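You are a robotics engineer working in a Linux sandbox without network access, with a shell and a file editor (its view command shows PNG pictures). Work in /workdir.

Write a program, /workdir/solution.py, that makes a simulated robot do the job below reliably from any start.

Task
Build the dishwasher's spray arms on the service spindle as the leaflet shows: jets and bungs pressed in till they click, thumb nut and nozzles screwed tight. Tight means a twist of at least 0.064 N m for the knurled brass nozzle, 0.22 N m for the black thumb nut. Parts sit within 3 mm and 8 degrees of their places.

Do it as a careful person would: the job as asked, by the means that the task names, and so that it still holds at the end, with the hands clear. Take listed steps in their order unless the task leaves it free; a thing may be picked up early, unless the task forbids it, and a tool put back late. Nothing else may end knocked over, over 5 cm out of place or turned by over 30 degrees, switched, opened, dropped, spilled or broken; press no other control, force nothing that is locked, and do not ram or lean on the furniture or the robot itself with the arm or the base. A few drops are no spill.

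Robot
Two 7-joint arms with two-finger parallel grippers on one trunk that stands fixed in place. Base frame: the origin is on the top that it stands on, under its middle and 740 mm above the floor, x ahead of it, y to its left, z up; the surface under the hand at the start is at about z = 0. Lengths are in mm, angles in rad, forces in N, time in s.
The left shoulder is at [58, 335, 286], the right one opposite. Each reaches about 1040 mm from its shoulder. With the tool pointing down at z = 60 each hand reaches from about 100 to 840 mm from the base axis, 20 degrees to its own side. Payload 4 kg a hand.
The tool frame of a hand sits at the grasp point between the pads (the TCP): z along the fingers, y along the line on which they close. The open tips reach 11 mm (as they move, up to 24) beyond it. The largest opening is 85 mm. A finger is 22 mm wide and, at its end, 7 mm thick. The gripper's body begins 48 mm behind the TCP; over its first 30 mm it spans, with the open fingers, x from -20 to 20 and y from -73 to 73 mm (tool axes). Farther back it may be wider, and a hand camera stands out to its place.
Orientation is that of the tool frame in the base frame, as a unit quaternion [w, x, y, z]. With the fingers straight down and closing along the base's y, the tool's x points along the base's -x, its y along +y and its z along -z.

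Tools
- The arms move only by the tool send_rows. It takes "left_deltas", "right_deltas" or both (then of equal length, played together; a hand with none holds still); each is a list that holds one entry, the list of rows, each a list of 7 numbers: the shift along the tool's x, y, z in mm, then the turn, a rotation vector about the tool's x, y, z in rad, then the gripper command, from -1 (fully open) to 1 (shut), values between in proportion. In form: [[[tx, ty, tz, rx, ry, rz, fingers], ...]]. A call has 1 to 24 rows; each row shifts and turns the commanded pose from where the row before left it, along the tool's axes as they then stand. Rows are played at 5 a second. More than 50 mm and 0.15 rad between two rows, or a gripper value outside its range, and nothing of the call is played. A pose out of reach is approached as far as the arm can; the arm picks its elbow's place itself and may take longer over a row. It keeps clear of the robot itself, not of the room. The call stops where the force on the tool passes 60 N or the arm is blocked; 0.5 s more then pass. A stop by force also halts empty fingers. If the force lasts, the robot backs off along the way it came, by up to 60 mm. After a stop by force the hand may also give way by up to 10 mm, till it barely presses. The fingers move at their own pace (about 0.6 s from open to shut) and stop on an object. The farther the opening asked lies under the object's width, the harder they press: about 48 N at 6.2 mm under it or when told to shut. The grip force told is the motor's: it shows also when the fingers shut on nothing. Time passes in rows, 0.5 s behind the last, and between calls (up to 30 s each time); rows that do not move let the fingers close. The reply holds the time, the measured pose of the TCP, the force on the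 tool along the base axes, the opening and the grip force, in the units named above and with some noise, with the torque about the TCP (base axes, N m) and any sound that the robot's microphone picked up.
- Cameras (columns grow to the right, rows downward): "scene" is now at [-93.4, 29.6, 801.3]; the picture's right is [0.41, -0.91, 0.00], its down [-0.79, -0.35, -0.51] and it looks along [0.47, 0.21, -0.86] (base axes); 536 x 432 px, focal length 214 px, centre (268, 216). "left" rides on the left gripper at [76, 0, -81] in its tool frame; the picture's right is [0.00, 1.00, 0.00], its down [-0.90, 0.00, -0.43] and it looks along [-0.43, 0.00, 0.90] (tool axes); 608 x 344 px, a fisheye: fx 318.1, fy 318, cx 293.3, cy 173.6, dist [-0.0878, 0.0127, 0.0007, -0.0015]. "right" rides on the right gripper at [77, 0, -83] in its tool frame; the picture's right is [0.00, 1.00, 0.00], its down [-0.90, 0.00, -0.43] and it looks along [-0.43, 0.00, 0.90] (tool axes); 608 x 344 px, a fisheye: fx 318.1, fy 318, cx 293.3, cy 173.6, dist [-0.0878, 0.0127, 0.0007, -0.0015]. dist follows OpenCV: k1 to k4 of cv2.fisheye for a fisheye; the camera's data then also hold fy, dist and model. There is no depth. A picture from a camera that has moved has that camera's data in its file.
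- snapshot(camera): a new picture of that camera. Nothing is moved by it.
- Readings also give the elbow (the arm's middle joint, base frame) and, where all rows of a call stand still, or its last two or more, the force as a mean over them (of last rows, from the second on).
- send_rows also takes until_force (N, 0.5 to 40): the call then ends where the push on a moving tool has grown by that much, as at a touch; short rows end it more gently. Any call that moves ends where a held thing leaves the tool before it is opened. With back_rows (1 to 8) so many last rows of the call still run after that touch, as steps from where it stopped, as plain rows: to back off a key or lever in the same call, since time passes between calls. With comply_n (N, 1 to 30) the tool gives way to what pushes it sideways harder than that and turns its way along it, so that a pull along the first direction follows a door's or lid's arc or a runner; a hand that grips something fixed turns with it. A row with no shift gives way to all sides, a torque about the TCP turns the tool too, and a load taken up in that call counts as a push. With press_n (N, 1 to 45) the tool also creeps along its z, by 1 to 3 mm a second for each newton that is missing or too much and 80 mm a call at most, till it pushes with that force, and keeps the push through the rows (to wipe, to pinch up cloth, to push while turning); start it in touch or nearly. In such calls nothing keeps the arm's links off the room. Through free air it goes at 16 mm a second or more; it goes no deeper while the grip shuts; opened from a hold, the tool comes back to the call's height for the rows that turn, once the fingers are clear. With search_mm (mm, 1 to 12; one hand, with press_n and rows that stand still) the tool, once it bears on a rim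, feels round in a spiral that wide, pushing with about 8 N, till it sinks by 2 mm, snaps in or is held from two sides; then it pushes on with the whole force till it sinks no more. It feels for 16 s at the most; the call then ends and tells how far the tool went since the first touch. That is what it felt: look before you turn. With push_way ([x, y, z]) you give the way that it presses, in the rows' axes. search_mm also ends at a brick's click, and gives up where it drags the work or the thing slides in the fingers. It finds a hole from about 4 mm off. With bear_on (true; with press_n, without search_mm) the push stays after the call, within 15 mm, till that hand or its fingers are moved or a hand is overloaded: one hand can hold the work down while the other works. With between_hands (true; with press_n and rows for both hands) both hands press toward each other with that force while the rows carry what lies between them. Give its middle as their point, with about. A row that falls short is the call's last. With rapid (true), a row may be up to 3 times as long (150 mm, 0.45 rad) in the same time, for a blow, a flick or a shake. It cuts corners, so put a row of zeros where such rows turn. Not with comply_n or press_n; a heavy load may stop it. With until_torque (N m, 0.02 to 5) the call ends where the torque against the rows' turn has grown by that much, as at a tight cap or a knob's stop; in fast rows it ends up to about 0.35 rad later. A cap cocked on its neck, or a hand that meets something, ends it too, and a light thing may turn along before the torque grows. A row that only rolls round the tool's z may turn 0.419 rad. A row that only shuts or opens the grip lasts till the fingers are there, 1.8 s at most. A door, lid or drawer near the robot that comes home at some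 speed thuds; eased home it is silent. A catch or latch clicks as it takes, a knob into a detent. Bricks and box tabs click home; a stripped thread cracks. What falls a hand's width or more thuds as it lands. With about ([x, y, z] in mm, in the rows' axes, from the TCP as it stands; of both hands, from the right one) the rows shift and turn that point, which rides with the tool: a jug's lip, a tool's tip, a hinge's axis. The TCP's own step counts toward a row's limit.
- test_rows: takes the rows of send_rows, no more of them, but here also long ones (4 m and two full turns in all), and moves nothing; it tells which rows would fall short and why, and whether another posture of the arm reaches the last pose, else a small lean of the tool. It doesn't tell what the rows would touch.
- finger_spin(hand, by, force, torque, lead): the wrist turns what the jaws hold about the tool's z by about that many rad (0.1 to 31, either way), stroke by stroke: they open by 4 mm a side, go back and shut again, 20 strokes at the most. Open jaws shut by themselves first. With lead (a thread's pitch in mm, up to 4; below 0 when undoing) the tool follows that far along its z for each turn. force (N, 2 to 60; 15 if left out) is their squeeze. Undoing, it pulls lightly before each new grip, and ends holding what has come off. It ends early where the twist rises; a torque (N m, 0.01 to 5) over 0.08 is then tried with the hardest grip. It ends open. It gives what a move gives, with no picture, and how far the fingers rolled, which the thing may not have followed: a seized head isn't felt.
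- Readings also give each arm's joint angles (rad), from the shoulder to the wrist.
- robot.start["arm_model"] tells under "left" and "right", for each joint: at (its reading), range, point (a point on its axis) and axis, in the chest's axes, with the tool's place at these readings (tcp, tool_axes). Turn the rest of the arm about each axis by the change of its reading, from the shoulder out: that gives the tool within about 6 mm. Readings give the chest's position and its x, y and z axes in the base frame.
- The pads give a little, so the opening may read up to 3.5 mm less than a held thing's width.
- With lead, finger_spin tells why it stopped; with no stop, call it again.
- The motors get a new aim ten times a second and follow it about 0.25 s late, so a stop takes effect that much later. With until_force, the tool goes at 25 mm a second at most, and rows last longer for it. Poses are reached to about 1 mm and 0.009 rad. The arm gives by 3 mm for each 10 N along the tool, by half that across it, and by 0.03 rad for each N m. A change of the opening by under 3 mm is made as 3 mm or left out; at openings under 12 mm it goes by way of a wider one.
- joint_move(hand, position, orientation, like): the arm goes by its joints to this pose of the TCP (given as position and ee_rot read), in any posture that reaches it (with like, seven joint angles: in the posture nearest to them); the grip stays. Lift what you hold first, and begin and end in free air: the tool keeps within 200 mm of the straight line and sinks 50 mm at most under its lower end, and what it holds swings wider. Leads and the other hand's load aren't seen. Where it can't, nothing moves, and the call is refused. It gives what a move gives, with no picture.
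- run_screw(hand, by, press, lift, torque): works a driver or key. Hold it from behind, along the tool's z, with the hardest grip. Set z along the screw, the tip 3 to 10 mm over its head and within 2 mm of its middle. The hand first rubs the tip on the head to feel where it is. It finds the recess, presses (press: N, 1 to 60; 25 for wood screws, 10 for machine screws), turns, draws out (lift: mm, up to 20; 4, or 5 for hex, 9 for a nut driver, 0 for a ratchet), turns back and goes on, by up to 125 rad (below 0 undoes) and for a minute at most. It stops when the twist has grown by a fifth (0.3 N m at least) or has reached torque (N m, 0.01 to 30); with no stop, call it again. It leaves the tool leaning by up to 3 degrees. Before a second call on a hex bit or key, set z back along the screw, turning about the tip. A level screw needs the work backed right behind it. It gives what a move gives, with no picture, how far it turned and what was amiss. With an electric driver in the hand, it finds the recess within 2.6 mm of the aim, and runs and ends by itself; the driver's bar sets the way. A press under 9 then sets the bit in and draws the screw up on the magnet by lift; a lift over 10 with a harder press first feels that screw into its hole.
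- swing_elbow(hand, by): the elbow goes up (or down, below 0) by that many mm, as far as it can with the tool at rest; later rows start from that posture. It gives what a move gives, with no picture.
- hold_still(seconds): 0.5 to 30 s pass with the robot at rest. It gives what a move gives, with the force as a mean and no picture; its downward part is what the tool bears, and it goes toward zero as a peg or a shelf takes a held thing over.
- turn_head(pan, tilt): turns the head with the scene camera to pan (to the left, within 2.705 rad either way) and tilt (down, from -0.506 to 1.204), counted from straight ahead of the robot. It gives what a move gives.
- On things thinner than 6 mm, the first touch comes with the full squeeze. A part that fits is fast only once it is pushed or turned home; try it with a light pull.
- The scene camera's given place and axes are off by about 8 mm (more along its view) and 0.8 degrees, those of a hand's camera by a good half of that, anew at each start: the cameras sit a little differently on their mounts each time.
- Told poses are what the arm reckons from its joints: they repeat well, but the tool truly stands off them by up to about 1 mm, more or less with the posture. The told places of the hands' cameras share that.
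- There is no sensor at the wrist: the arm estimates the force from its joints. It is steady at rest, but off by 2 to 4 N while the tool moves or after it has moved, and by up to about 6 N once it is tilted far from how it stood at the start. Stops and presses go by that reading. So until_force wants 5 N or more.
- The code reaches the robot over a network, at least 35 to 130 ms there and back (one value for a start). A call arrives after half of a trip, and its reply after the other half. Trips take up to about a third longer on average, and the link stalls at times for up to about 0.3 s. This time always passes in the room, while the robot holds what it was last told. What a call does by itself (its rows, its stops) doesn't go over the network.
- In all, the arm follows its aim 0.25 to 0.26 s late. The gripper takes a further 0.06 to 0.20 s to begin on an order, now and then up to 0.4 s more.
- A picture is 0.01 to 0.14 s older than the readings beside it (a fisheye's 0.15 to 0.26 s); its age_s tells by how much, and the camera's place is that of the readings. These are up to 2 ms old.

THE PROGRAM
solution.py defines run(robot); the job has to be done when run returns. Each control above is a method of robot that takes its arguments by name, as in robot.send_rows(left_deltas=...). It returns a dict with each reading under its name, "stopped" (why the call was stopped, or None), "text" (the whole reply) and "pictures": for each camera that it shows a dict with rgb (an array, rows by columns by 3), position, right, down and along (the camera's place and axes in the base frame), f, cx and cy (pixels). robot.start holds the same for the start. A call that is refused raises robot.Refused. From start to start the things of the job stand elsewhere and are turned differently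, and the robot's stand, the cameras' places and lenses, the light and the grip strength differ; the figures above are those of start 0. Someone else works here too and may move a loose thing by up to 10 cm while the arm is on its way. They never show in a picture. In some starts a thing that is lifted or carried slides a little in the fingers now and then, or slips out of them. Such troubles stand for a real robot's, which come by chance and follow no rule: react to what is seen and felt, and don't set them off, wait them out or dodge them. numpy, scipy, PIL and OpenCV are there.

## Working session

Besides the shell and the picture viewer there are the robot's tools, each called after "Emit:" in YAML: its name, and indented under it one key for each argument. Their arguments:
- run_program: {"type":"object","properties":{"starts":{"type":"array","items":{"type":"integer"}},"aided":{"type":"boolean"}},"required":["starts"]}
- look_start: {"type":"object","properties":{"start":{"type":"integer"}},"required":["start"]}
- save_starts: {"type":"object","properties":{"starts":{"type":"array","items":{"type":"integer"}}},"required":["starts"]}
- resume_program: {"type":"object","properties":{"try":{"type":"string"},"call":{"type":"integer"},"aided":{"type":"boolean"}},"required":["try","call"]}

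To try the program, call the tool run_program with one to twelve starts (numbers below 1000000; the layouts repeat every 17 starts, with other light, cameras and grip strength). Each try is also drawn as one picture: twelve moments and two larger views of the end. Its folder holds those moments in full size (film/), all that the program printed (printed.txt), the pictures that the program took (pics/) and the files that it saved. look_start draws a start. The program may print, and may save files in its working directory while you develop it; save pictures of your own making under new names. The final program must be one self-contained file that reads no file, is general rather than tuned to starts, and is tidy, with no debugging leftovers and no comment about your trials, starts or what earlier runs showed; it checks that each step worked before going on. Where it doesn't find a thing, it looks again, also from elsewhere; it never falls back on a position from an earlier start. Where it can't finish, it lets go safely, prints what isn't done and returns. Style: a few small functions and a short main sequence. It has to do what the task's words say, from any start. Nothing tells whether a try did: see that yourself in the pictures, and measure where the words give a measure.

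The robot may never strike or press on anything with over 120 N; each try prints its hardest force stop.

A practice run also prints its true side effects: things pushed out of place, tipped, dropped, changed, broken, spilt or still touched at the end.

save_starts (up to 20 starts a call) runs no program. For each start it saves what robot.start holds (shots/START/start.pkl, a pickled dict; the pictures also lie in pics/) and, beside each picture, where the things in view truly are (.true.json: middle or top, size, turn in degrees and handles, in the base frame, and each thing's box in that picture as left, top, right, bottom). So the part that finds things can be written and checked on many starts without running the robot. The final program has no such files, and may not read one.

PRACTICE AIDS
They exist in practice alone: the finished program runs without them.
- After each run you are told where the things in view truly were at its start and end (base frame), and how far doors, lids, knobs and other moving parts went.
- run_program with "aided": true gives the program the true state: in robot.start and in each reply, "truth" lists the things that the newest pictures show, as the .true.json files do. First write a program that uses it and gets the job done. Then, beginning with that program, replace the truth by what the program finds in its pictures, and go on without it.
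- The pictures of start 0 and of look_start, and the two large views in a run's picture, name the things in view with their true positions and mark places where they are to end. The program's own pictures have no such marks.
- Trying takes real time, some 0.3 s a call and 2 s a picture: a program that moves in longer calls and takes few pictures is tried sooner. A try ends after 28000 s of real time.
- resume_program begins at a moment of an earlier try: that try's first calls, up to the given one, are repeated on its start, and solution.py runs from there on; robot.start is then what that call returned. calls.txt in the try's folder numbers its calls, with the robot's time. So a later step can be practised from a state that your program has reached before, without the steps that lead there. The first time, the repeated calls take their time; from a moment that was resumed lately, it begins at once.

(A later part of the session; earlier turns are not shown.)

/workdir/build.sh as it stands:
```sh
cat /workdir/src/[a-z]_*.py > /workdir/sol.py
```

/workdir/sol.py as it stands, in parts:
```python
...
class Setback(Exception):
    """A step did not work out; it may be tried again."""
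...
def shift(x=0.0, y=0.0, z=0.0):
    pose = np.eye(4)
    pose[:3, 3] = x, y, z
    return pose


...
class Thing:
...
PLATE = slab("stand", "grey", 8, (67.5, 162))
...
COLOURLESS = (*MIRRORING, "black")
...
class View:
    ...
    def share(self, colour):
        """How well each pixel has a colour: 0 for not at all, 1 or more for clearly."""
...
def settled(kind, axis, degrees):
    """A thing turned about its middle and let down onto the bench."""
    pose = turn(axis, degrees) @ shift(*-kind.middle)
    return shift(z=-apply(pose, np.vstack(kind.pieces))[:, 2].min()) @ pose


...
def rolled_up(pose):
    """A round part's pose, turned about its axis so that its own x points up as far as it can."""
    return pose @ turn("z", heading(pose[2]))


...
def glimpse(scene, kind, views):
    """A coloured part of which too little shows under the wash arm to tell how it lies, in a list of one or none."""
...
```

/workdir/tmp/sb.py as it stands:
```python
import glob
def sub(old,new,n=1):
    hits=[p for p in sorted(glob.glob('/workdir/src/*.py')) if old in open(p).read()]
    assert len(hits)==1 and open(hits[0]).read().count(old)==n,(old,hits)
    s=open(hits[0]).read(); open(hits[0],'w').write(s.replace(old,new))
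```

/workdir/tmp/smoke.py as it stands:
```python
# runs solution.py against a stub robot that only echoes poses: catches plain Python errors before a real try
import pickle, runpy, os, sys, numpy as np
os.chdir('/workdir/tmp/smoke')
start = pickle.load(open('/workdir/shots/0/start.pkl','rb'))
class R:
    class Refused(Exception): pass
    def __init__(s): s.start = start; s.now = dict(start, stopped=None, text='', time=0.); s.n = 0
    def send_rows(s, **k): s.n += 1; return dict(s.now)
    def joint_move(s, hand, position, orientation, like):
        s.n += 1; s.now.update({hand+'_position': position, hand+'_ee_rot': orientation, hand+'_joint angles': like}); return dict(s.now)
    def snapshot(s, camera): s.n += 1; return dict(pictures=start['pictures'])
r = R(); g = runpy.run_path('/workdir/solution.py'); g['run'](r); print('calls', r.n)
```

```bash
cd /workdir; cat > tmp/e9.py <<'EOF'
from sb import sub
sub('''    found = Thing(kind, rolled_up(shift(x, y, PLATE.height) @ settled(kind, "y", 90)), score=share.max())
    return [found] if found.score > -1 else []
''','''    pose = rolled_up(shift(x, y, PLATE.height) @ settled(kind, "y", 90))
    return [Thing(kind, pose, score=0.44 + share.max() / 3)] if share.max() > 0.05 else []
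''')
sub('''    found = []
    for place, sides, lean in''','''    found, taken = [], []
    for place, sides, lean in''')
sub('''        views += lost.views
''','''        taken += views
        views += lost.views
''')
sub('''            break
    if not found:
        raise Setback(f"a {kind.name} is not to be found")''','''            break
    else:
        found += glimpse(scene, kind, taken) if taken and kind.colour not in COLOURLESS else []
    if not found:
        raise Setback(f"a {kind.name} is not to be found")''')
EOF
cd tmp; python3 e9.py; cd ..; sh build.sh; grep "^ *[0-9]" runs/049_start160/log.txt | awk '($1>1884&&$1<1921)||($1>2402&&$1<2409)||($1>2781&&$1<2789)' | cut -c1-200
```

```text
 1884.9    #824 send_ r  [ 558.2 -300.1   25.7] F [-1.2 -0.5 -0.2] w 24.8 g0 
 1886.2    #825 send_ r  [ 558.1 -300.    25.7] F [-1.2 -0.9 -0.1] w 22.8 g18 
 1887.1    #826 send_ r  [ 558.1 -300.    25.7] F [-1.4 -0.6  0.2] w 22.8 g48 
 1888.1    #827 send_ r  [ 558.4 -299.8   38.2] F [-1.9 -0.7 -3.1] w 22.8 g48 
 1889.1    #828 send_ r  [ 558.  -299.8   69.1] F [-3.2  0.4 -3.9] w 22.8 g49 
 1891.4    #829 joint r  [ 496.9 -149.8  240.5] F [-1.3 -0.1 -1.9] w 22.8 g48 
 1893.2    #830 joint r  [399.8 -28.  150. ] F [-0.9  0.  -1.6] w 22.8 g48 
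 1894.9    #831 joint r  [277.6  58.5 240.5] F [ 0.   0.5 -3.7] w 22.8 g48 
 1896.8    #832 joint r  [137.3 105.9 108.1] F [-1.7 -0.3 -2.3] w 22.8 g48 
 1898.0    #833 send_ r  [137.8 106.3  65.3] F [-2.7 -1.9 -0.7] w 22.8 g48 
 1899.9    #834 send_ r {'until_force': 8} [138.  106.7  38.6] F [-2.4 -0.8 -1.6] w 22.8 g48 
 1905.3    #835 send_ r {'until_force': 8} [186.1 106.7  41. ] F [-3.7  0.2 -1.5] w 22.8 g48 
 1908.7    #836 send_ r {'until_force': 8} [214.7 106.8  41.6] F [-2.1 -0.9 -1.4] w 22.8 g48 
 1908.7 !! SETBACK Trying again, as no hand gets at the jet.
 1912.5    #837 send_ r  [137.4 106.2  41.5] F [-0.9 -1.  -2.2] w 22.8 g48 
 1913.7    #838 send_ r  [137.1 106.7  54. ] F [-1.4  0.7 -2.1] w 22.8 g49 
 1915.4    #839 send_ r  [137.3 105.7 179.6] F [-2.3  0.4 -1.9] w 22.8 g48 
 1915.4 put_down [ 558.4 -299.3   26. ]
 1917.1    #840 joint r  [277.3  70.8 169.7] F [-2.1 -0.6 -0.7] w 22.8 g48 
 1918.7    #841 joint r  [401.9 -14.6 179.8] F [-2.5  0.  -2.2] w 22.8 g48 
 1920.5    #842 joint r  [ 490.5 -123.8  240.7] F [-2.7  1.2  0.5] w 0.0 g41 heard: thud | stopped (right hand): the held thing left the tool; the commanded pose is now the measured one
 1920.5 !! SETBACK Trying again, as the rinse arm slipped.
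 1920.5 seek ('rinse arm', array([ 466.5, -191.8,  221.6]))
 2402.9    #1034 send_ r {'until_force': 8} [ 563.6 -303.7   26.2] F [-1.7  0.7  2.1] w 41.5 g0 
 2403.9    #1035 send_ r  [ 563.7 -303.8   26.4] F [-1.6  0.7  1.9] w 24.4 g0 
 2405.2    #1036 send_ r  [ 563.7 -303.7   26.3] F [-1.3  0.8  2.3] w 22.8 g18 
 2406.4    #1037 send_ r  [ 563.7 -303.7   26.3] F [-1.5  0.7  2.4] w 22.8 g49 
 2407.4    #1038 send_ r  [ 563.4 -304.    38.2] F [-1.5 -1.1 -2. ] w 22.8 g49 
 2408.6    #1039 send_ r  [ 564.1 -303.4  107.5] F [-2.3 -1.2 -2.1] w 0.0 g41 stopped in row 3 (right hand): the held thing left the tool; the commanded pose is now the measured one
 2408.6 !! SETBACK Trying again, as the rinse arm slipped.
 2782.2    #1194 send_ r {'until_force': 8} [ 565.3 -306.6   25.6] F [-3.6  0.8 -1.6] w 41.5 g0 
 2783.4    #1195 send_ r  [ 565.4 -306.5   25.5] F [-4.8  1.1 -1.3] w 24.4 g0 
 2784.7    #1196 send_ r  [ 565.4 -306.5   25.5] F [-4.6  1.4 -1.4] w 22.8 g19 
 2785.7    #1197 send_ r  [ 565.4 -306.5   25.5] F [-4.8  1.2 -1.2] w 22.8 g48 
 2786.9    #1198 send_ r  [ 564.8 -307.2   38. ] F [-1.9  0.8 -0.1] w 22.8 g48 
 2788.1    #1199 send_ r  [ 565.4 -306.5  102.4] F [-2.7 -1.   0.3] w 0.0 g40 stopped in row 3 (right hand): the held thing left the tool; the commanded pose is now the measured one
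 2788.1 !! SETBACK Trying again, as the rinse arm slipped.
```

```bash
cd /workdir && sh build.sh; cp sol.py solution.py; awk 'length>120' solution.py | head; wc solution.py; time python3 tmp/smoke.py 2>&1 | tail -30
```

```text
 1973 11965 92156 solution.py
Trying again, as a bung is not to be found.
Trying again, as a bung is not to be found.
Trying again, as a bung is not to be found.
Trying again, as a bung is not to be found.
Trying again, as a bung is not to be found.
Trying again, as a bung is not to be found.
Trying again, as a bung is not to be found.
Trying again, as a bung is not to be found.
Trying again, as a bung is not to be found.
Trying again, as a bung is not to be found.
Trying again, as a bung is not to be found.
Stopped, as a bung is not to be found. Not done: bearing ring, wash arm, jet, jet, jet, jet, jet, jet, bung, bung, spacer sleeve, rinse arm, thumb nut, nozzle, nozzle
calls 1495
real	3m1.227s
user	1m21.841s
sys	0m1.702s
```

```bash
cd /workdir && cp solution.py tmp/solution_050.py && rm -rf tmp/src_050 && cp -r src tmp/src_050 && grep -n "open(\|pickle\|truth" solution.py | head
```

```text
(no output)
```

Emit:
run_program:
  starts: [168,169,170,171,172,173,174,175,176,177,178,179]

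```text
start 168: the program ran to its end; ended at 1686 s after 662 calls; force stops 0; side effects: none; picture: runs/050_start168/film.png
truly, at the start (base frame, mm): bearing ring middle [244.0, 167.0, 5.0], turned 44.0 degrees; grey wash arm middle [255.0, 370.0, 11.0], turned -90.0 degrees; spacer sleeve middle [199.0, 242.0, 15.0], turned 70.0 degrees; steel rinse arm middle [479.0, -21.0, 7.0], turned 25.0 degrees; blue jet middle [183.0, 468.0, 8.0], turned -60.0 degrees; blue jet middle [437.0, 458.0, 16.0], turned 65.0 degrees; blue jet middle [452.0, 571.0, 8.0], turned 43.0 degrees; blue jet middle [148.0, 512.0, 8.0], turned 78.0 degrees; blue jet middle [540.0, 649.0, 8.0], turned -179.0 degrees; blue jet middle [334.0, 482.0, 10.0], turned -153.0 degrees; red bung middle [523.0, 398.0, 11.0], turned -29.0 degrees; red bung middle [171.0, 380.0, 11.0], turned 82.0 degrees; knurled brass nozzle middle [159.0, 288.0, 10.0], turned 38.0 degrees; knurled brass nozzle middle [506.0, 290.0, 10.0], turned -129.0 degrees; black thumb nut middle [372.0, 114.0, 9.0], turned 178.0 degrees; short divider middle [335.0, -118.0, 36.0], turned 0.0 degrees
truly, at the end (base frame, mm): grey wash arm middle [390.0, 370.0, 48.0], turned -90.0 degrees; spacer sleeve middle [390.0, 371.0, 74.0], turned 0.0 degrees; steel rinse arm middle [390.0, 370.0, 96.0], turned 0.0 degrees; blue jet middle [389.0, 290.0, 63.0], turned -71.0 degrees; blue jet middle [390.0, 415.0, 63.0], turned 141.0 degrees; blue jet middle [389.0, 257.0, 63.0], turned -57.0 degrees; blue jet middle [390.0, 325.0, 63.0], turned -60.0 degrees; red bung middle [390.0, 516.0, 62.0], turned -124.0 degrees; red bung middle [389.0, 224.0, 61.0], turned 74.0 degrees; knurled brass nozzle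 middle [307.0, 370.0, 109.0], turned 132.0 degrees; knurled brass nozzle middle [473.0, 369.0, 109.0], turned 82.0 degrees; black thumb nut middle [390.0, 370.0, 112.0], turned -63.0 degrees; orange beaker middle [262.0, -713.0, 40.0], turned 0.0 degrees; orange beaker middle [262.0, -625.0, 40.0], turned 0.0 degrees; orange beaker middle [350.0, -713.0, 40.0], turned 0.0 degrees; orange beaker middle [350.0, -625.0, 40.0], turned 0.0 degrees
Trying again, as the fingers missed the jet.
Trying again, as the jet has slid in the fingers.
Trying again, as the jet has slid in the fingers.
Trying again, as the nozzle does not lie as it did.
Trying again, as the nozzle does not lie as it did.

start 169: the program ran to its end; ended at 1600 s after 653 calls; force stops 0; side effects: none; picture: runs/050_start169/film.png
truly, at the start (base frame, mm): bearing ring middle [558.0, -79.0, 5.0], turned -143.0 degrees; grey wash arm middle [268.0, 130.0, 11.0], turned -87.0 degrees; spacer sleeve middle [201.0, -127.0, 15.0], turned -120.0 degrees; steel rinse arm middle [357.0, -162.0, 7.0], turned -76.0 degrees; blue jet middle [267.0, 332.0, 8.0], turned -107.0 degrees; blue jet middle [274.0, -64.0, 8.0], turned -74.0 degrees; blue jet middle [126.0, 166.0, 8.0], turned -43.0 degrees; blue jet middle [474.0, 402.0, 8.0], turned -38.0 degrees; blue jet middle [157.0, 374.0, 8.0], turned 174.0 degrees; blue jet middle [403.0, 258.0, 16.0], turned -47.0 degrees; red bung middle [218.0, 464.0, 11.0], turned -147.0 degrees; red bung middle [321.0, 491.0, 11.0], turned 39.0 degrees; knurled brass nozzle middle [387.0, 67.0, 18.0], turned 149.0 degrees; knurled brass nozzle middle [361.0, 18.0, 18.0], turned 130.0 degrees; black thumb nut middle [504.0, 28.0, 9.0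], turned 127.0 degrees; spray arm leaflet middle [658.0, 181.0, 133.0], turned -92.0 degrees
truly, at the end (base frame, mm): grey wash arm middle [390.0, 170.0, 48.0], turned -90.0 degrees; spacer sleeve middle [390.0, 170.0, 74.0], turned -48.0 degrees; steel rinse arm middle [390.0, 170.0, 96.0], turned 0.0 degrees; blue jet middle [390.0, 90.0, 63.0], turned -111.0 degrees; blue jet middle [390.0, 125.0, 63.0], turned -50.0 degrees; blue jet middle [390.0, 57.0, 63.0], turned -99.0 degrees; blue jet middle [390.0, 250.0, 63.0], turned 50.0 degrees; blue jet middle [390.0, 215.0, 63.0], turned 162.0 degrees; red bung middle [390.0, 24.0, 61.0], turned 120.0 degrees; knurled brass nozzle middle [473.0, 170.0, 109.0], turned 118.0 degrees; knurled brass nozzle middle [307.0, 170.0, 109.0], turned -26.0 degrees; black thumb nut middle [390.0, 170.0, 112.0], turned 135.0 degrees; orange beaker middle [262.0, -825.0, 40.0], turned 0.0 degrees; small blue beaker rack middle [312.0, -620.0, 57.0], turned -90.0 degrees; orange beaker middle [350.0, -825.0, 40.0], turned 0.0 degrees; orange beaker middle [262.0, -913.0, 40.0], turned 0.0 degrees
Trying again, as the jet does not lie as it did.
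Trying again, as the jet slipped.
Trying again, as the rinse arm slipped.
Trying again, as the rinse arm does not go down.
Trying again, as the nozzle does not lie as it did.
Trying again, as the nozzle does not lie as it did.

start 170: the program ran to its end; ended at 1620 s after 627 calls; force stops 0; side effects: none; picture: runs/050_start170/film.png
truly, at the start (base frame, mm): bearing ring middle [505.0, -30.0, 5.0], turned 156.0 degrees; grey wash arm middle [245.0, 311.0, 11.0], turned -92.0 degrees; spacer sleeve middle [319.0, 129.0, 15.0], turned 95.0 degrees; steel rinse arm middle [293.0, 27.0, 7.0], turned -21.0 degrees; blue jet middle [306.0, 262.0, 8.0], turned 116.0 degrees; blue jet middle [325.0, 358.0, 8.0], turned 77.0 degrees; blue jet middle [249.0, 657.0, 8.0], turned -9.0 degrees; blue jet middle [515.0, 487.0, 8.0], turned -127.0 degrees; blue jet middle [445.0, 602.0, 8.0], turned 141.0 degrees; blue jet middle [444.0, 381.0, 16.0], turned -174.0 degrees; red bung middle [473.0, 541.0, 11.0], turned -35.0 degrees; red bung middle [156.0, 381.0, 11.0], turned 125.0 degrees; knurled brass nozzle middle [304.0, 189.0, 10.0], turned 9.0 degrees; knurled brass nozzle middle [406.0, 280.0, 18.0], turned -176.0 degrees; black thumb nut middle [182.0, 153.0, 9.0], turned -86.0 degrees; short divider middle [335.0, -168.0, 36.0], turned 0.0 degrees
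truly, at the end (base frame, mm): grey wash arm middle [390.0, 320.0, 48.0], turned -90.0 degrees; steel rinse arm middle [390.0, 320.0, 96.0], turned 0.0 degrees; blue jet middle [390.0, 207.0, 63.0], turned -26.0 degrees; blue jet middle [390.0, 275.0, 63.0], turned 43.0 degrees; blue jet middle [390.0, 240.0, 63.0], turned -84.0 degrees; blue jet middle [390.0, 365.0, 63.0], turned 80.0 degrees; red bung middle [390.0, 466.0, 61.0], turned -63.0 degrees; red bung middle [390.0, 174.0, 61.0], turned 98.0 degrees; knurled brass nozzle middle [473.0, 319.0, 109.0], turned 82.0 degrees; knurled brass nozzle middle [307.0, 320.0, 109.0], turned 174.0 degrees; black thumb nut middle [390.0, 320.0, 112.0], turned -99.0 degrees; orange beaker middle [262.0, -675.0, 40.0], turned 0.0 degrees; orange beaker middle [262.0, -763.0, 40.0], turned 0.0 degrees; orange beaker middle [350.0, -675.0, 40.0], turned 0.0 degrees; orange beaker middle [350.0, -763.0, 40.0], turned 0.0 degrees; orange beaker middle [438.0, -675.0, 40.0], turned 0.0 degrees
Trying again, as the jet slipped.
Trying again, as the jet does not lie as it did.
Trying again, as the nozzle does not lie as it did.
Trying again, as the nozzle slipped.

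start 171: the program ran to its end; ended at 1528 s after 606 calls; force stops 0; side effects: none; picture: runs/050_start171/film.png
truly, at the start (base frame, mm): bearing ring middle [395.0, -112.0, 5.0], turned -52.0 degrees; grey wash arm middle [210.0, 134.0, 11.0], turned -86.0 degrees; spacer sleeve middle [279.0, 108.0, 15.0], turned 171.0 degrees; steel rinse arm middle [311.0, -192.0, 7.0], turned 90.0 degrees; blue jet middle [302.0, 234.0, 8.0], turned 123.0 degrees; blue jet middle [273.0, 544.0, 8.0], turned 40.0 degrees; blue jet middle [418.0, 278.0, 16.0], turned -94.0 degrees; blue jet middle [295.0, 331.0, 8.0], turned -122.0 degrees; blue jet middle [441.0, 207.0, 16.0], turned 14.0 degrees; blue jet middle [425.0, 99.0, 16.0], turned 98.0 degrees; red bung middle [384.0, 547.0, 11.0], turned -129.0 degrees; red bung middle [190.0, 375.0, 11.0], turned 110.0 degrees; knurled brass nozzle middle [422.0, -26.0, 9.0], turned 105.0 degrees; knurled brass nozzle middle [386.0, -223.0, 10.0], turned 164.0 degrees; black thumb nut middle [317.0, -42.0, 9.0], turned 148.0 degrees; spray arm leaflet middle [632.0, 286.0, 133.0], turned -82.0 degrees
truly, at the end (base frame, mm): grey wash arm middle [390.0, 170.0, 48.0], turned -90.0 degrees; steel rinse arm middle [390.0, 170.0, 96.0], turned -180.0 degrees; blue jet middle [390.0, 90.0, 63.0], turned -110.0 degrees; blue jet middle [391.0, 250.0, 63.0], turned -80.0 degrees; blue jet middle [390.0, 215.0, 63.0], turned 61.0 degrees; blue jet middle [391.0, 283.0, 63.0], turned 81.0 degrees; red bung middle [391.0, 316.0, 61.0], turned 148.0 degrees; knurled brass nozzle middle [307.0, 170.0, 109.0], turned 102.0 degrees; knurled brass nozzle middle [473.0, 170.0, 109.0], turned 80.0 degrees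; black thumb nut middle [390.0, 170.0, 112.0], turned 113.0 degrees; orange beaker middle [262.0, -825.0, 40.0], turned 0.0 degrees; small blue beaker rack middle [312.0, -620.0, 57.0], turned -90.0 degrees; orange beaker middle [350.0, -825.0, 40.0], turned 0.0 degrees; orange beaker middle [262.0, -913.0, 40.0], turned 0.0 degrees; orange beaker middle [438.0, -825.0, 40.0], turned 0.0 degrees; orange beaker middle [350.0, -913.0, 40.0], turned 0.0 degrees
Trying again, as the jet does not lie as it did.
Trying again, as the jet slipped.
Trying again, as the jet slipped.

start 172: the program ran to its end; ended at 1423 s after 567 calls; force stops 0; side effects: none; picture: runs/050_start172/film.png
truly, at the start (base frame, mm): bearing ring middle [512.0, -237.0, 5.0], turned 132.0 degrees; grey wash arm middle [198.0, 127.0, 11.0], turned -127.0 degrees; spacer sleeve middle [117.0, -223.0, 15.0], turned 91.0 degrees; steel rinse arm middle [329.0, -236.0, 7.0], turned 57.0 degrees; blue jet middle [405.0, 156.0, 16.0], turned 179.0 degrees; blue jet middle [350.0, 247.0, 8.0], turned -7.0 degrees; blue jet middle [489.0, 320.0, 8.0], turned -126.0 degrees; blue jet middle [283.0, 417.0, 8.0], turned 119.0 degrees; blue jet middle [422.0, 109.0, 16.0], turned 30.0 degrees; blue jet middle [520.0, 277.0, 8.0], turned 174.0 degrees; red bung middle [179.0, 382.0, 11.0], turned -91.0 degrees; red bung middle [200.0, 325.0, 11.0], turned -154.0 degrees; knurled brass nozzle middle [298.0, -80.0, 10.0], turned 161.0 degrees; knurled brass nozzle middle [522.0, 180.0, 10.0], turned 109.0 degrees; black thumb nut middle [238.0, -59.0, 9.0], turned -175.0 degrees; short divider middle [335.0, -418.0, 36.0], turned 0.0 degrees
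truly, at the end (base frame, mm): grey wash arm middle [390.0, 70.0, 48.0], turned -90.0 degrees; steel rinse arm middle [390.0, 70.0, 96.0], turned 0.0 degrees; blue jet middle [390.0, 25.0, 63.0], turned -29.0 degrees; blue jet middle [390.0, -10.0, 63.0], turned -42.0 degrees; blue jet middle [390.0, -43.0, 63.0], turned -128.0 degrees; red bung middle [391.0, -76.0, 61.0], turned -88.0 degrees; red bung middle [390.0, 216.0, 61.0], turned 150.0 degrees; knurled brass nozzle middle [307.0, 71.0, 109.0], turned 49.0 degrees; knurled brass nozzle middle [473.0, 69.0, 109.0], turned -119.0 degrees; black thumb nut middle [390.0, 70.0, 112.0], turned -105.0 degrees; small blue beaker rack middle [312.0, -720.0, 57.0], turned -90.0 degrees; long divider middle [335.0, -522.0, 36.0], turned 0.0 degrees; orange beaker middle [262.0, -925.0, 40.0], turned 0.0 degrees; orange beaker middle [350.0, -925.0, 40.0], turned 0.0 degrees; short divider middle [335.0, -470.0, 36.0], turned 0.0 degrees; hold-down grid middle [475.0, -720.0, 14.0], turned -90.0 degrees
Trying again, as the bearing ring does not lie as it did.

start 173: the program ran to its end; ended at 1772 s after 716 calls; force stops 0; side effects: none; picture: runs/050_start173/film.png
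truly, at the start (base frame, mm): bearing ring middle [253.0, -77.0, 5.0], turned 86.0 degrees; grey wash arm middle [170.0, 116.0, 11.0], turned -60.0 degrees; spacer sleeve middle [361.0, -279.0, 15.0], turned -112.0 degrees; steel rinse arm middle [472.0, -316.0, 7.0], turned 97.0 degrees; blue jet middle [465.0, 385.0, 8.0], turned 125.0 degrees; blue jet middle [474.0, 303.0, 8.0], turned -59.0 degrees; blue jet middle [515.0, 150.0, 8.0], turned -138.0 degrees; blue jet middle [233.0, 303.0, 8.0], turned 123.0 degrees; blue jet middle [425.0, 14.0, 16.0], turned 69.0 degrees; blue jet middle [497.0, 197.0, 8.0], turned -4.0 degrees; red bung middle [157.0, 351.0, 11.0], turned -125.0 degrees; red bung middle [356.0, 425.0, 11.0], turned 132.0 degrees; knurled brass nozzle middle [242.0, -196.0, 10.0], turned 41.0 degrees; knurled brass nozzle middle [403.0, -173.0, 9.0], turned 178.0 degrees; black thumb nut middle [206.0, -290.0, 9.0], turned 156.0 degrees; spray arm leaflet middle [627.0, 181.0, 133.0], turned -89.0 degrees
truly, at the end (base frame, mm): grey wash arm middle [390.0, 70.0, 48.0], turned -90.0 degrees; spacer sleeve middle [390.0, 70.0, 74.0], turned -164.0 degrees; steel rinse arm middle [390.0, 70.0, 96.0], turned -180.0 degrees; blue jet middle [390.0, -43.0, 63.0], turned 131.0 degrees; blue jet middle [390.0, -10.0, 63.0], turned 10.0 degrees; blue jet middle [390.0, 25.0, 63.0], turned -46.0 degrees; red bung middle [389.0, 216.0, 61.0], turned -142.0 degrees; red bung middle [391.0, -75.0, 61.0], turned 0.0 degrees; knurled brass nozzle middle [473.0, 70.0, 109.0], turned -118.0 degrees; knurled brass nozzle middle [307.0, 70.0, 109.0], turned 50.0 degrees; black thumb nut middle [390.0, 70.0, 112.0], turned -148.0 degrees; small blue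 beaker rack middle [312.0, -720.0, 57.0], turned -90.0 degrees; long divider middle [335.0, -522.0, 36.0], turned 0.0 degrees; orange beaker middle [262.0, -925.0, 40.0], turned 0.0 degrees; orange beaker middle [350.0, -925.0, 40.0], turned 0.0 degrees; short divider middle [335.0, -470.0, 36.0], turned 0.0 degrees
Trying again, as the bearing ring slipped.
Trying again, as the jet does not stand in its hole.
Trying again, as the jet does not lie as it did.
Trying again, as the fingers missed the jet.
Trying again, as the fingers missed the jet.
Trying again, as the jet slipped.
Trying again, as the spacer sleeve does not lie as it did.

start 174: the program ran to its end; ended at 1568 s after 602 calls; force stops 0; side effects: none; picture: runs/050_start174/film.png
truly, at the start (base frame, mm): bearing ring middle [135.0, 34.0, 5.0], turned 47.0 degrees; grey wash arm middle [150.0, 137.0, 11.0], turned 7.0 degrees; spacer sleeve middle [482.0, -356.0, 15.0], turned 115.0 degrees; steel rinse arm middle [221.0, -163.0, 7.0], turned -83.0 degrees; blue jet middle [362.0, 226.0, 16.0], turned 127.0 degrees; blue jet middle [371.0, 119.0, 16.0], turned 81.0 degrees; blue jet middle [308.0, 440.0, 8.0], turned -71.0 degrees; blue jet middle [239.0, 218.0, 8.0], turned -103.0 degrees; blue jet middle [164.0, 251.0, 8.0], turned -78.0 degrees; blue jet middle [264.0, 59.0, 8.0], turned 76.0 degrees; red bung middle [355.0, 382.0, 11.0], turned 147.0 degrees; red bung middle [225.0, 375.0, 10.0], turned -105.0 degrees; knurled brass nozzle middle [518.0, 158.0, 10.0], turned 178.0 degrees; knurled brass nozzle middle [313.0, -34.0, 10.0], turned -137.0 degrees; black thumb nut middle [156.0, -91.0, 9.0], turned 170.0 degrees; spray arm leaflet middle [653.0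, 56.0, 133.0], turned -91.0 degrees
truly, at the end (base frame, mm): grey wash arm middle [390.0, 70.0, 48.0], turned -90.0 degrees; spacer sleeve middle [390.0, 70.0, 74.0], turned 14.0 degrees; steel rinse arm middle [390.0, 70.0, 96.0], turned 0.0 degrees; blue jet middle [390.0, 25.0, 63.0], turned -40.0 degrees; blue jet middle [390.0, -10.0, 63.0], turned -25.0 degrees; blue jet middle [390.0, -43.0, 63.0], turned -51.0 degrees; red bung middle [390.0, -76.0, 61.0], turned -52.0 degrees; knurled brass nozzle middle [473.0, 70.0, 109.0], turned 70.0 degrees; knurled brass nozzle middle [307.0, 70.0, 109.0], turned -166.0 degrees; black thumb nut middle [390.0, 70.0, 112.0], turned -117.0 degrees; small blue beaker rack middle [312.0, -720.0, 57.0], turned -90.0 degrees; long divider middle [335.0, -522.0, 36.0], turned 0.0 degrees; orange beaker middle [262.0, -925.0, 40.0], turned 0.0 degrees; orange beaker middle [350.0, -925.0, 40.0], turned 0.0 degrees; short divider middle [335.0, -470.0, 36.0], turned 0.0 degrees; hold-down grid middle [475.0, -720.0, 14.0], turned -90.0 degrees
Trying again, as the jet slipped.
Trying again, as the spacer sleeve slipped.

start 175: the program ran to its end; ended at 3015 s after 1240 calls; force stops 0; side effects: none; picture: runs/050_start175/film.png
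truly, at the start (base frame, mm): bearing ring middle [199.0, -173.0, 5.0], turned -158.0 degrees; grey wash arm middle [148.0, 63.0, 11.0], turned 96.0 degrees; spacer sleeve middle [236.0, 67.0, 15.0], turned -51.0 degrees; steel rinse arm middle [382.0, -291.0, 7.0], turned 108.0 degrees; blue jet middle [510.0, 277.0, 8.0], turned -61.0 degrees; blue jet middle [323.0, 154.0, 8.0], turned -101.0 degrees; blue jet middle [300.0, -38.0, 8.0], turned -48.0 degrees; blue jet middle [172.0, 271.0, 8.0], turned 151.0 degrees; blue jet middle [259.0, 249.0, 8.0], turned 93.0 degrees; blue jet middle [326.0, 222.0, 8.0], turned 50.0 degrees; red bung middle [493.0, 342.0, 11.0], turned -35.0 degrees; red bung middle [253.0, 422.0, 11.0], turned 88.0 degrees; knurled brass nozzle middle [484.0, -214.0, 10.0], turned -146.0 degrees; knurled brass nozzle middle [332.0, -134.0, 10.0], turned -52.0 degrees; black thumb nut middle [205.0, -256.0, 9.0], turned -137.0 degrees; spray arm leaflet middle [643.0, 155.0, 133.0], turned -92.0 degrees
truly, at the end (base frame, mm): grey wash arm middle [390.0, 70.0, 48.0], turned -90.0 degrees; spacer sleeve middle [389.0, 70.0, 74.0], turned -2.0 degrees; steel rinse arm middle [390.0, 70.0, 96.0], turned 0.0 degrees; blue jet middle [391.0, 183.0, 63.0], turned 70.0 degrees; blue jet middle [390.0, 25.0, 63.0], turned -40.0 degrees; blue jet middle [389.0, -43.0, 63.0], turned -123.0 degrees; blue jet middle [390.0, -10.0, 63.0], turned -7.0 degrees; red bung middle [391.0, 216.0, 61.0], turned -99.0 degrees; red bung middle [389.0, -76.0, 61.0], turned -52.0 degrees; knurled brass nozzle middle [473.0, 70.0, 109.0], turned -118.0 degrees; knurled brass nozzle middle [307.0, 70.0, 109.0], turned 46.0 degrees; black thumb nut middle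 [390.0, 70.0, 112.0], turned -89.0 degrees; small blue beaker rack middle [312.0, -720.0, 57.0], turned -90.0 degrees; long divider middle [335.0, -522.0, 36.0], turned 0.0 degrees; orange beaker middle [262.0, -925.0, 40.0], turned 0.0 degrees; orange beaker middle [350.0, -925.0, 40.0], turned 0.0 degrees
Trying again, as the jet does not lie as it did.
Trying again, as a jet is not to be found.
Trying again, as a jet is not to be found.
Trying again, as a jet is not to be found.
Trying again, as a jet is not to be found.
Trying again, as a jet is not to be found.
Trying again, as the jet does not stand in its hole.
Trying again, as the nozzle does not go down.

start 176: the program ran to its end; ended at 1525 s after 599 calls; force stops 0; side effects: none; picture: runs/050_start176/film.png
truly, at the start (base frame, mm): bearing ring middle [198.0, 680.0, 5.0], turned -49.0 degrees; grey wash arm middle [102.0, 517.0, 11.0], turned 159.0 degrees; spacer sleeve middle [473.0, 692.0, 15.0], turned -57.0 degrees; steel rinse arm middle [300.0, 311.0, 7.0], turned -92.0 degrees; blue jet middle [145.0, 900.0, 8.0], turned -29.0 degrees; blue jet middle [413.0, 685.0, 16.0], turned -60.0 degrees; blue jet middle [366.0, 554.0, 16.0], turned 152.0 degrees; blue jet middle [313.0, 573.0, 16.0], turned 49.0 degrees; blue jet middle [431.0, 863.0, 8.0], turned -128.0 degrees; blue jet middle [258.0, 651.0, 8.0], turned 65.0 degrees; red bung middle [166.0, 854.0, 11.0], turned 66.0 degrees; red bung middle [169.0, 774.0, 11.0], turned -9.0 degrees; knurled brass nozzle middle [381.0, 621.0, 18.0], turned 2.0 degrees; knurled brass nozzle middle [372.0, 714.0, 18.0], turned 94.0 degrees; black thumb nut middle [472.0, 333.0, 9.0], turned 10.0 degrees; long divider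 middle [285.0, 28.0, 36.0], turned 0.0 degrees
truly, at the end (base frame, mm): grey wash arm middle [340.0, 620.0, 48.0], turned 90.0 degrees; spacer sleeve middle [340.0, 620.0, 74.0], turned -69.0 degrees; steel rinse arm middle [340.0, 620.0, 96.0], turned 0.0 degrees; blue jet middle [340.0, 540.0, 63.0], turned -50.0 degrees; blue jet middle [340.0, 575.0, 63.0], turned -70.0 degrees; blue jet middle [340.0, 700.0, 63.0], turned 109.0 degrees; blue jet middle [340.0, 665.0, 63.0], turned 107.0 degrees; blue jet middle [340.0, 507.0, 63.0], turned -27.0 degrees; blue jet middle [340.0, 733.0, 63.0], turned 150.0 degrees; red bung middle [340.0, 474.0, 61.0], turned 61.0 degrees; red bung middle [340.0, 766.0, 61.0], turned 1.0 degrees; knurled brass nozzle middle [257.0, 619.0, 109.0], turned 167.0 degrees; knurled brass nozzle middle [423.0, 620.0, 109.0], turned 25.0 degrees; black thumb nut middle [340.0, 620.0, 112.0], turned 118.0 degrees; orange beaker middle [212.0, -463.0, 40.0], turned 0.0 degrees; orange beaker middle [300.0, -463.0, 40.0], turned 0.0 degrees
Trying again, as the nozzle slipped.
Trying again, as the jet does not lie as it did.
Trying again, as the nozzle does not lie as it did.

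start 177: the program ran to its end; ended at 1739 s after 704 calls; force stops 0; side effects: none; picture: runs/050_start177/film.png
truly, at the start (base frame, mm): bearing ring middle [194.0, -336.0, 5.0], turned -109.0 degrees; grey wash arm middle [197.0, 0.0, 11.0], turned -84.0 degrees; spacer sleeve middle [290.0, -277.0, 15.0], turned 153.0 degrees; steel rinse arm middle [495.0, -336.0, 7.0], turned 30.0 degrees; blue jet middle [185.0, 249.0, 8.0], turned -117.0 degrees; blue jet middle [133.0, 264.0, 8.0], turned 96.0 degrees; blue jet middle [447.0, 365.0, 8.0], turned -74.0 degrees; blue jet middle [349.0, -16.0, 16.0], turned 28.0 degrees; blue jet middle [305.0, 49.0, 16.0], turned 143.0 degrees; blue jet middle [459.0, 54.0, 8.0], turned 15.0 degrees; red bung middle [78.0, 128.0, 11.0], turned 38.0 degrees; red bung middle [524.0, 277.0, 11.0], turned 164.0 degrees; knurled brass nozzle middle [99.0, -164.0, 10.0], turned 36.0 degrees; knurled brass nozzle middle [348.0, 50.0, 18.0], turned -7.0 degrees; black thumb nut middle [217.0, -235.0, 9.0], turned 73.0 degrees; spray arm leaflet middle [612.0, 9.0, 133.0], turned -90.0 degrees
truly, at the end (base frame, mm): grey wash arm middle [340.0, 20.0, 48.0], turned -90.0 degrees; steel rinse arm middle [340.0, 20.0, 96.0], turned 180.0 degrees; blue jet middle [339.0, -92.0, 63.0], turned -51.0 degrees; blue jet middle [340.0, -59.0, 63.0], turned -41.0 degrees; blue jet middle [340.0, -24.0, 63.0], turned 179.0 degrees; red bung middle [341.0, 167.0, 61.0], turned -26.0 degrees; red bung middle [339.0, -125.0, 61.0], turned 56.0 degrees; knurled brass nozzle middle [257.0, 20.0, 109.0], turned 23.0 degrees; knurled brass nozzle middle [423.0, 20.0, 109.0], turned -168.0 degrees; black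 thumb nut middle [340.0, 20.0, 112.0], turned 34.0 degrees; small blue beaker rack middle [262.0, -770.0, 57.0], turned -90.0 degrees; long divider middle [285.0, -572.0, 36.0], turned 0.0 degrees; short divider middle [285.0, -520.0, 36.0], turned 0.0 degrees; short divider middle [285.0, -468.0, 36.0], turned 0.0 degrees; hold-down grid middle [425.0, -770.0, 14.0], turned -90.0 degrees; red locking cap middle [435.0, -590.0, 10.0], turned 0.0 degrees
Trying again, as the jet does not lie as it did.
Trying again, as the jet slipped.
Trying again, as the jet slipped.
Trying again, as the thumb nut does not go down.
Trying again, as the nozzle does not lie as it did.
Trying again, as the nozzle does not lie as it did.

start 178: the program ran to its end; ended at 1800 s after 642 calls; force stops 0; side effects: none; picture: runs/050_start178/film.png
truly, at the start (base frame, mm): bearing ring middle [330.0, -247.0, 5.0], turned -77.0 degrees; grey wash arm middle [255.0, -30.0, 11.0], turned -90.0 degrees; spacer sleeve middle [462.0, -308.0, 15.0], turned 178.0 degrees; steel rinse arm middle [228.0, -395.0, 7.0], turned -138.0 degrees; blue jet middle [169.0, 44.0, 8.0], turned 169.0 degrees; blue jet middle [511.0, 98.0, 8.0], turned 136.0 degrees; blue jet middle [293.0, 369.0, 8.0], turned 64.0 degrees; blue jet middle [472.0, 43.0, 16.0], turned -38.0 degrees; blue jet middle [256.0, 170.0, 8.0], turned -155.0 degrees; blue jet middle [304.0, 106.0, 8.0], turned -73.0 degrees; red bung middle [69.0, 133.0, 11.0], turned 54.0 degrees; red bung middle [95.0, 48.0, 11.0], turned 26.0 degrees; knurled brass nozzle middle [340.0, -62.0, 17.0], turned 71.0 degrees; knurled brass nozzle middle [167.0, -85.0, 10.0], turned 141.0 degrees; black thumb nut middle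 [509.0, -83.0, 9.0], turned 128.0 degrees; short divider middle [335.0, -518.0, 36.0], turned 0.0 degrees
truly, at the end (base frame, mm): grey wash arm middle [390.0, -30.0, 48.0], turned -90.0 degrees; spacer sleeve middle [390.0, -30.0, 74.0], turned -125.0 degrees; steel rinse arm middle [390.0, -30.0, 96.0], turned 180.0 degrees; blue jet middle [389.0, -143.0, 63.0], turned -70.0 degrees; blue jet middle [389.0, -110.0, 63.0], turned -41.0 degrees; blue jet middle [390.0, -75.0, 63.0], turned -51.0 degrees; red bung middle [390.0, 116.0, 61.0], turned -32.0 degrees; red bung middle [389.0, -176.0, 61.0], turned 43.0 degrees; knurled brass nozzle middle [340.0, -62.0, 17.0], turned 71.0 degrees; knurled brass nozzle middle [473.0, -31.0, 109.0], turned 84.0 degrees; black thumb nut middle [390.0, -30.0, 112.0], turned 137.0 degrees; long divider middle [335.0, -622.0, 36.0], turned 0.0 degrees; short divider middle [335.0, -570.0, 36.0], turned 0.0 degrees; small blue beaker rack middle [312.0, -820.0, 57.0], turned -90.0 degrees; short divider middle [335.0, -518.0, 36.0], turned 0.0 degrees; red locking cap middle [485.0, -640.0, 10.0], turned 0.0 degrees
Trying again, as the jet does not lie as it did.
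Trying again, as no hand gets at the nozzle.
Trying again, as no hand gets at the nozzle.
Trying again, as no hand gets at the nozzle.
Trying again, as no hand gets at the nozzle.
Trying again, as the fingers missed the nozzle.
Trying again, as no hand gets at the nozzle.
Trying again, as no hand gets at the nozzle.
Trying again, as no hand gets at the nozzle.
Trying again, as no hand gets at the nozzle.
Trying again, as no hand gets at the nozzle.
Trying again, as no hand gets at the nozzle.
Stopped, as no hand gets at the nozzle. Not done: nozzle

start 179: the program ran to its end; ended at 1562 s after 638 calls; force stops 0; side effects: none; picture: runs/050_start179/film.png
truly, at the start (base frame, mm): bearing ring middle [297.0, 358.0, 5.0], turned -149.0 degrees; grey wash arm middle [161.0, 671.0, 11.0], turned -144.0 degrees; spacer sleeve middle [526.0, 332.0, 15.0], turned -143.0 degrees; steel rinse arm middle [400.0, 188.0, 7.0], turned 9.0 degrees; blue jet middle [505.0, 729.0, 8.0], turned -96.0 degrees; blue jet middle [194.0, 901.0, 8.0], turned 72.0 degrees; blue jet middle [385.0, 622.0, 16.0], turned 31.0 degrees; blue jet middle [514.0, 641.0, 8.0], turned -65.0 degrees; blue jet middle [578.0, 914.0, 8.0], turned 128.0 degrees; blue jet middle [429.0, 559.0, 16.0], turned 23.0 degrees; red bung middle [507.0, 574.0, 11.0], turned -150.0 degrees; red bung middle [507.0, 845.0, 11.0], turned 97.0 degrees; knurled brass nozzle middle [202.0, 452.0, 10.0], turned 146.0 degrees; knurled brass nozzle middle [430.0, 498.0, 18.0], turned -109.0 degrees; black thumb nut middle [269.0, 496.0, 9.0], turned -50.0 degrees; short divider middle [335.0, 82.0, 36.0], turned 0.0 degrees
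truly, at the end (base frame, mm): grey wash arm middle [390.0, 570.0, 48.0], turned 90.0 degrees; spacer sleeve middle [390.0, 570.0, 74.0], turned -79.0 degrees; steel rinse arm middle [390.0, 570.0, 96.0], turned 0.0 degrees; blue jet middle [390.0, 490.0, 63.0], turned -45.0 degrees; blue jet middle [390.0, 615.0, 63.0], turned 64.0 degrees; blue jet middle [390.0, 525.0, 63.0], turned -40.0 degrees; blue jet middle [390.0, 457.0, 63.0], turned 90.0 degrees; red bung middle [390.0, 716.0, 61.0], turned 148.0 degrees; red bung middle [389.0, 424.0, 61.0], turned 143.0 degrees; knurled brass nozzle middle [307.0, 570.0, 109.0], turned 123.0 degrees; knurled brass nozzle middle [473.0, 569.0, 109.0], turned 104.0 degrees; black thumb nut middle [390.0, 570.0, 112.0], turned -170.0 degrees; orange beaker middle [262.0, -513.0, 40.0], turned 0.0 degrees; orange beaker middle [350.0, -513.0, 40.0], turned 0.0 degrees; orange beaker middle [438.0, -513.0, 40.0], turned 0.0 degrees; orange beaker middle [262.0, -425.0, 40.0], turned 0.0 degrees
Trying again, as the jet does not lie as it did.
Trying again, as the jet does not lie as it did.
Trying again, as the jet slipped.
Trying again, as the bung does not lie as it did.
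Trying again, as the bung does not lie as it did.
Trying again, as the nozzle has slid in the fingers.
```

```bash
cd /workdir && cmp solution.py tmp/solution_050.py && cat tmp/ends2.py && python3 tmp/ends2.py 050 tmp/ends050a.png 168 169 170 171 172 173 && python3 tmp/ends2.py 050 tmp/ends050b.png 174 175 176 177 178 179; ls runs/050_start170 runs/050_start170/film
```

```text
# the built set as the scene camera shows it in the last film moment
import sys,cv2,glob,numpy as np
run,out=sys.argv[1],sys.argv[2]; ims=[]
for s in sys.argv[3:]:
    im=cv2.imread(sorted(glob.glob(f'/workdir/runs/{run}_start{s}/film/*.png'))[-1])
    b,g,r=cv2.split(im.astype(float))
    blue=((b>r+35)&(b>g+15)).astype(np.uint8)
    n,lab,st,c=cv2.connectedComponentsWithStats(blue)
    c=c[(st[:,4]<25)&(st[:,4]>1)]
    near=[(np.linalg.norm(c-p,axis=1)<35).sum()-abs(p[0]-310)/40-abs(p[1]-185)/30 for p in c]
    p=c[np.argmax(near)]; x,y=np.mean(c[np.linalg.norm(c-p,axis=1)<50],0).astype(int)
    im=cv2.resize(im[y-38:y+37,x-55:x+55],None,fx=4,fy=4,interpolation=cv2.INTER_CUBIC)
    cv2.putText(im,s,(5,22),0,.7,(0,255,255),2); ims.append(im)
while len(ims)%3: ims.append(ims[0]*0)
cv2.imwrite(out,np.vstack([np.hstack(ims[i:i+3]) for i in range(0,len(ims),3)]))
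runs/050_start170:
calls.txt
film
film.png
pics
printed.txt
solution.py

runs/050_start170/film:
00_0s.png
01_43s.png
02_91s.png
03_156s.png
04_235s.png
05_331s.png
06_511s.png
07_708s.png
08_883s.png
09_1096s.png
10_1418s.png
11_1620s.png
```

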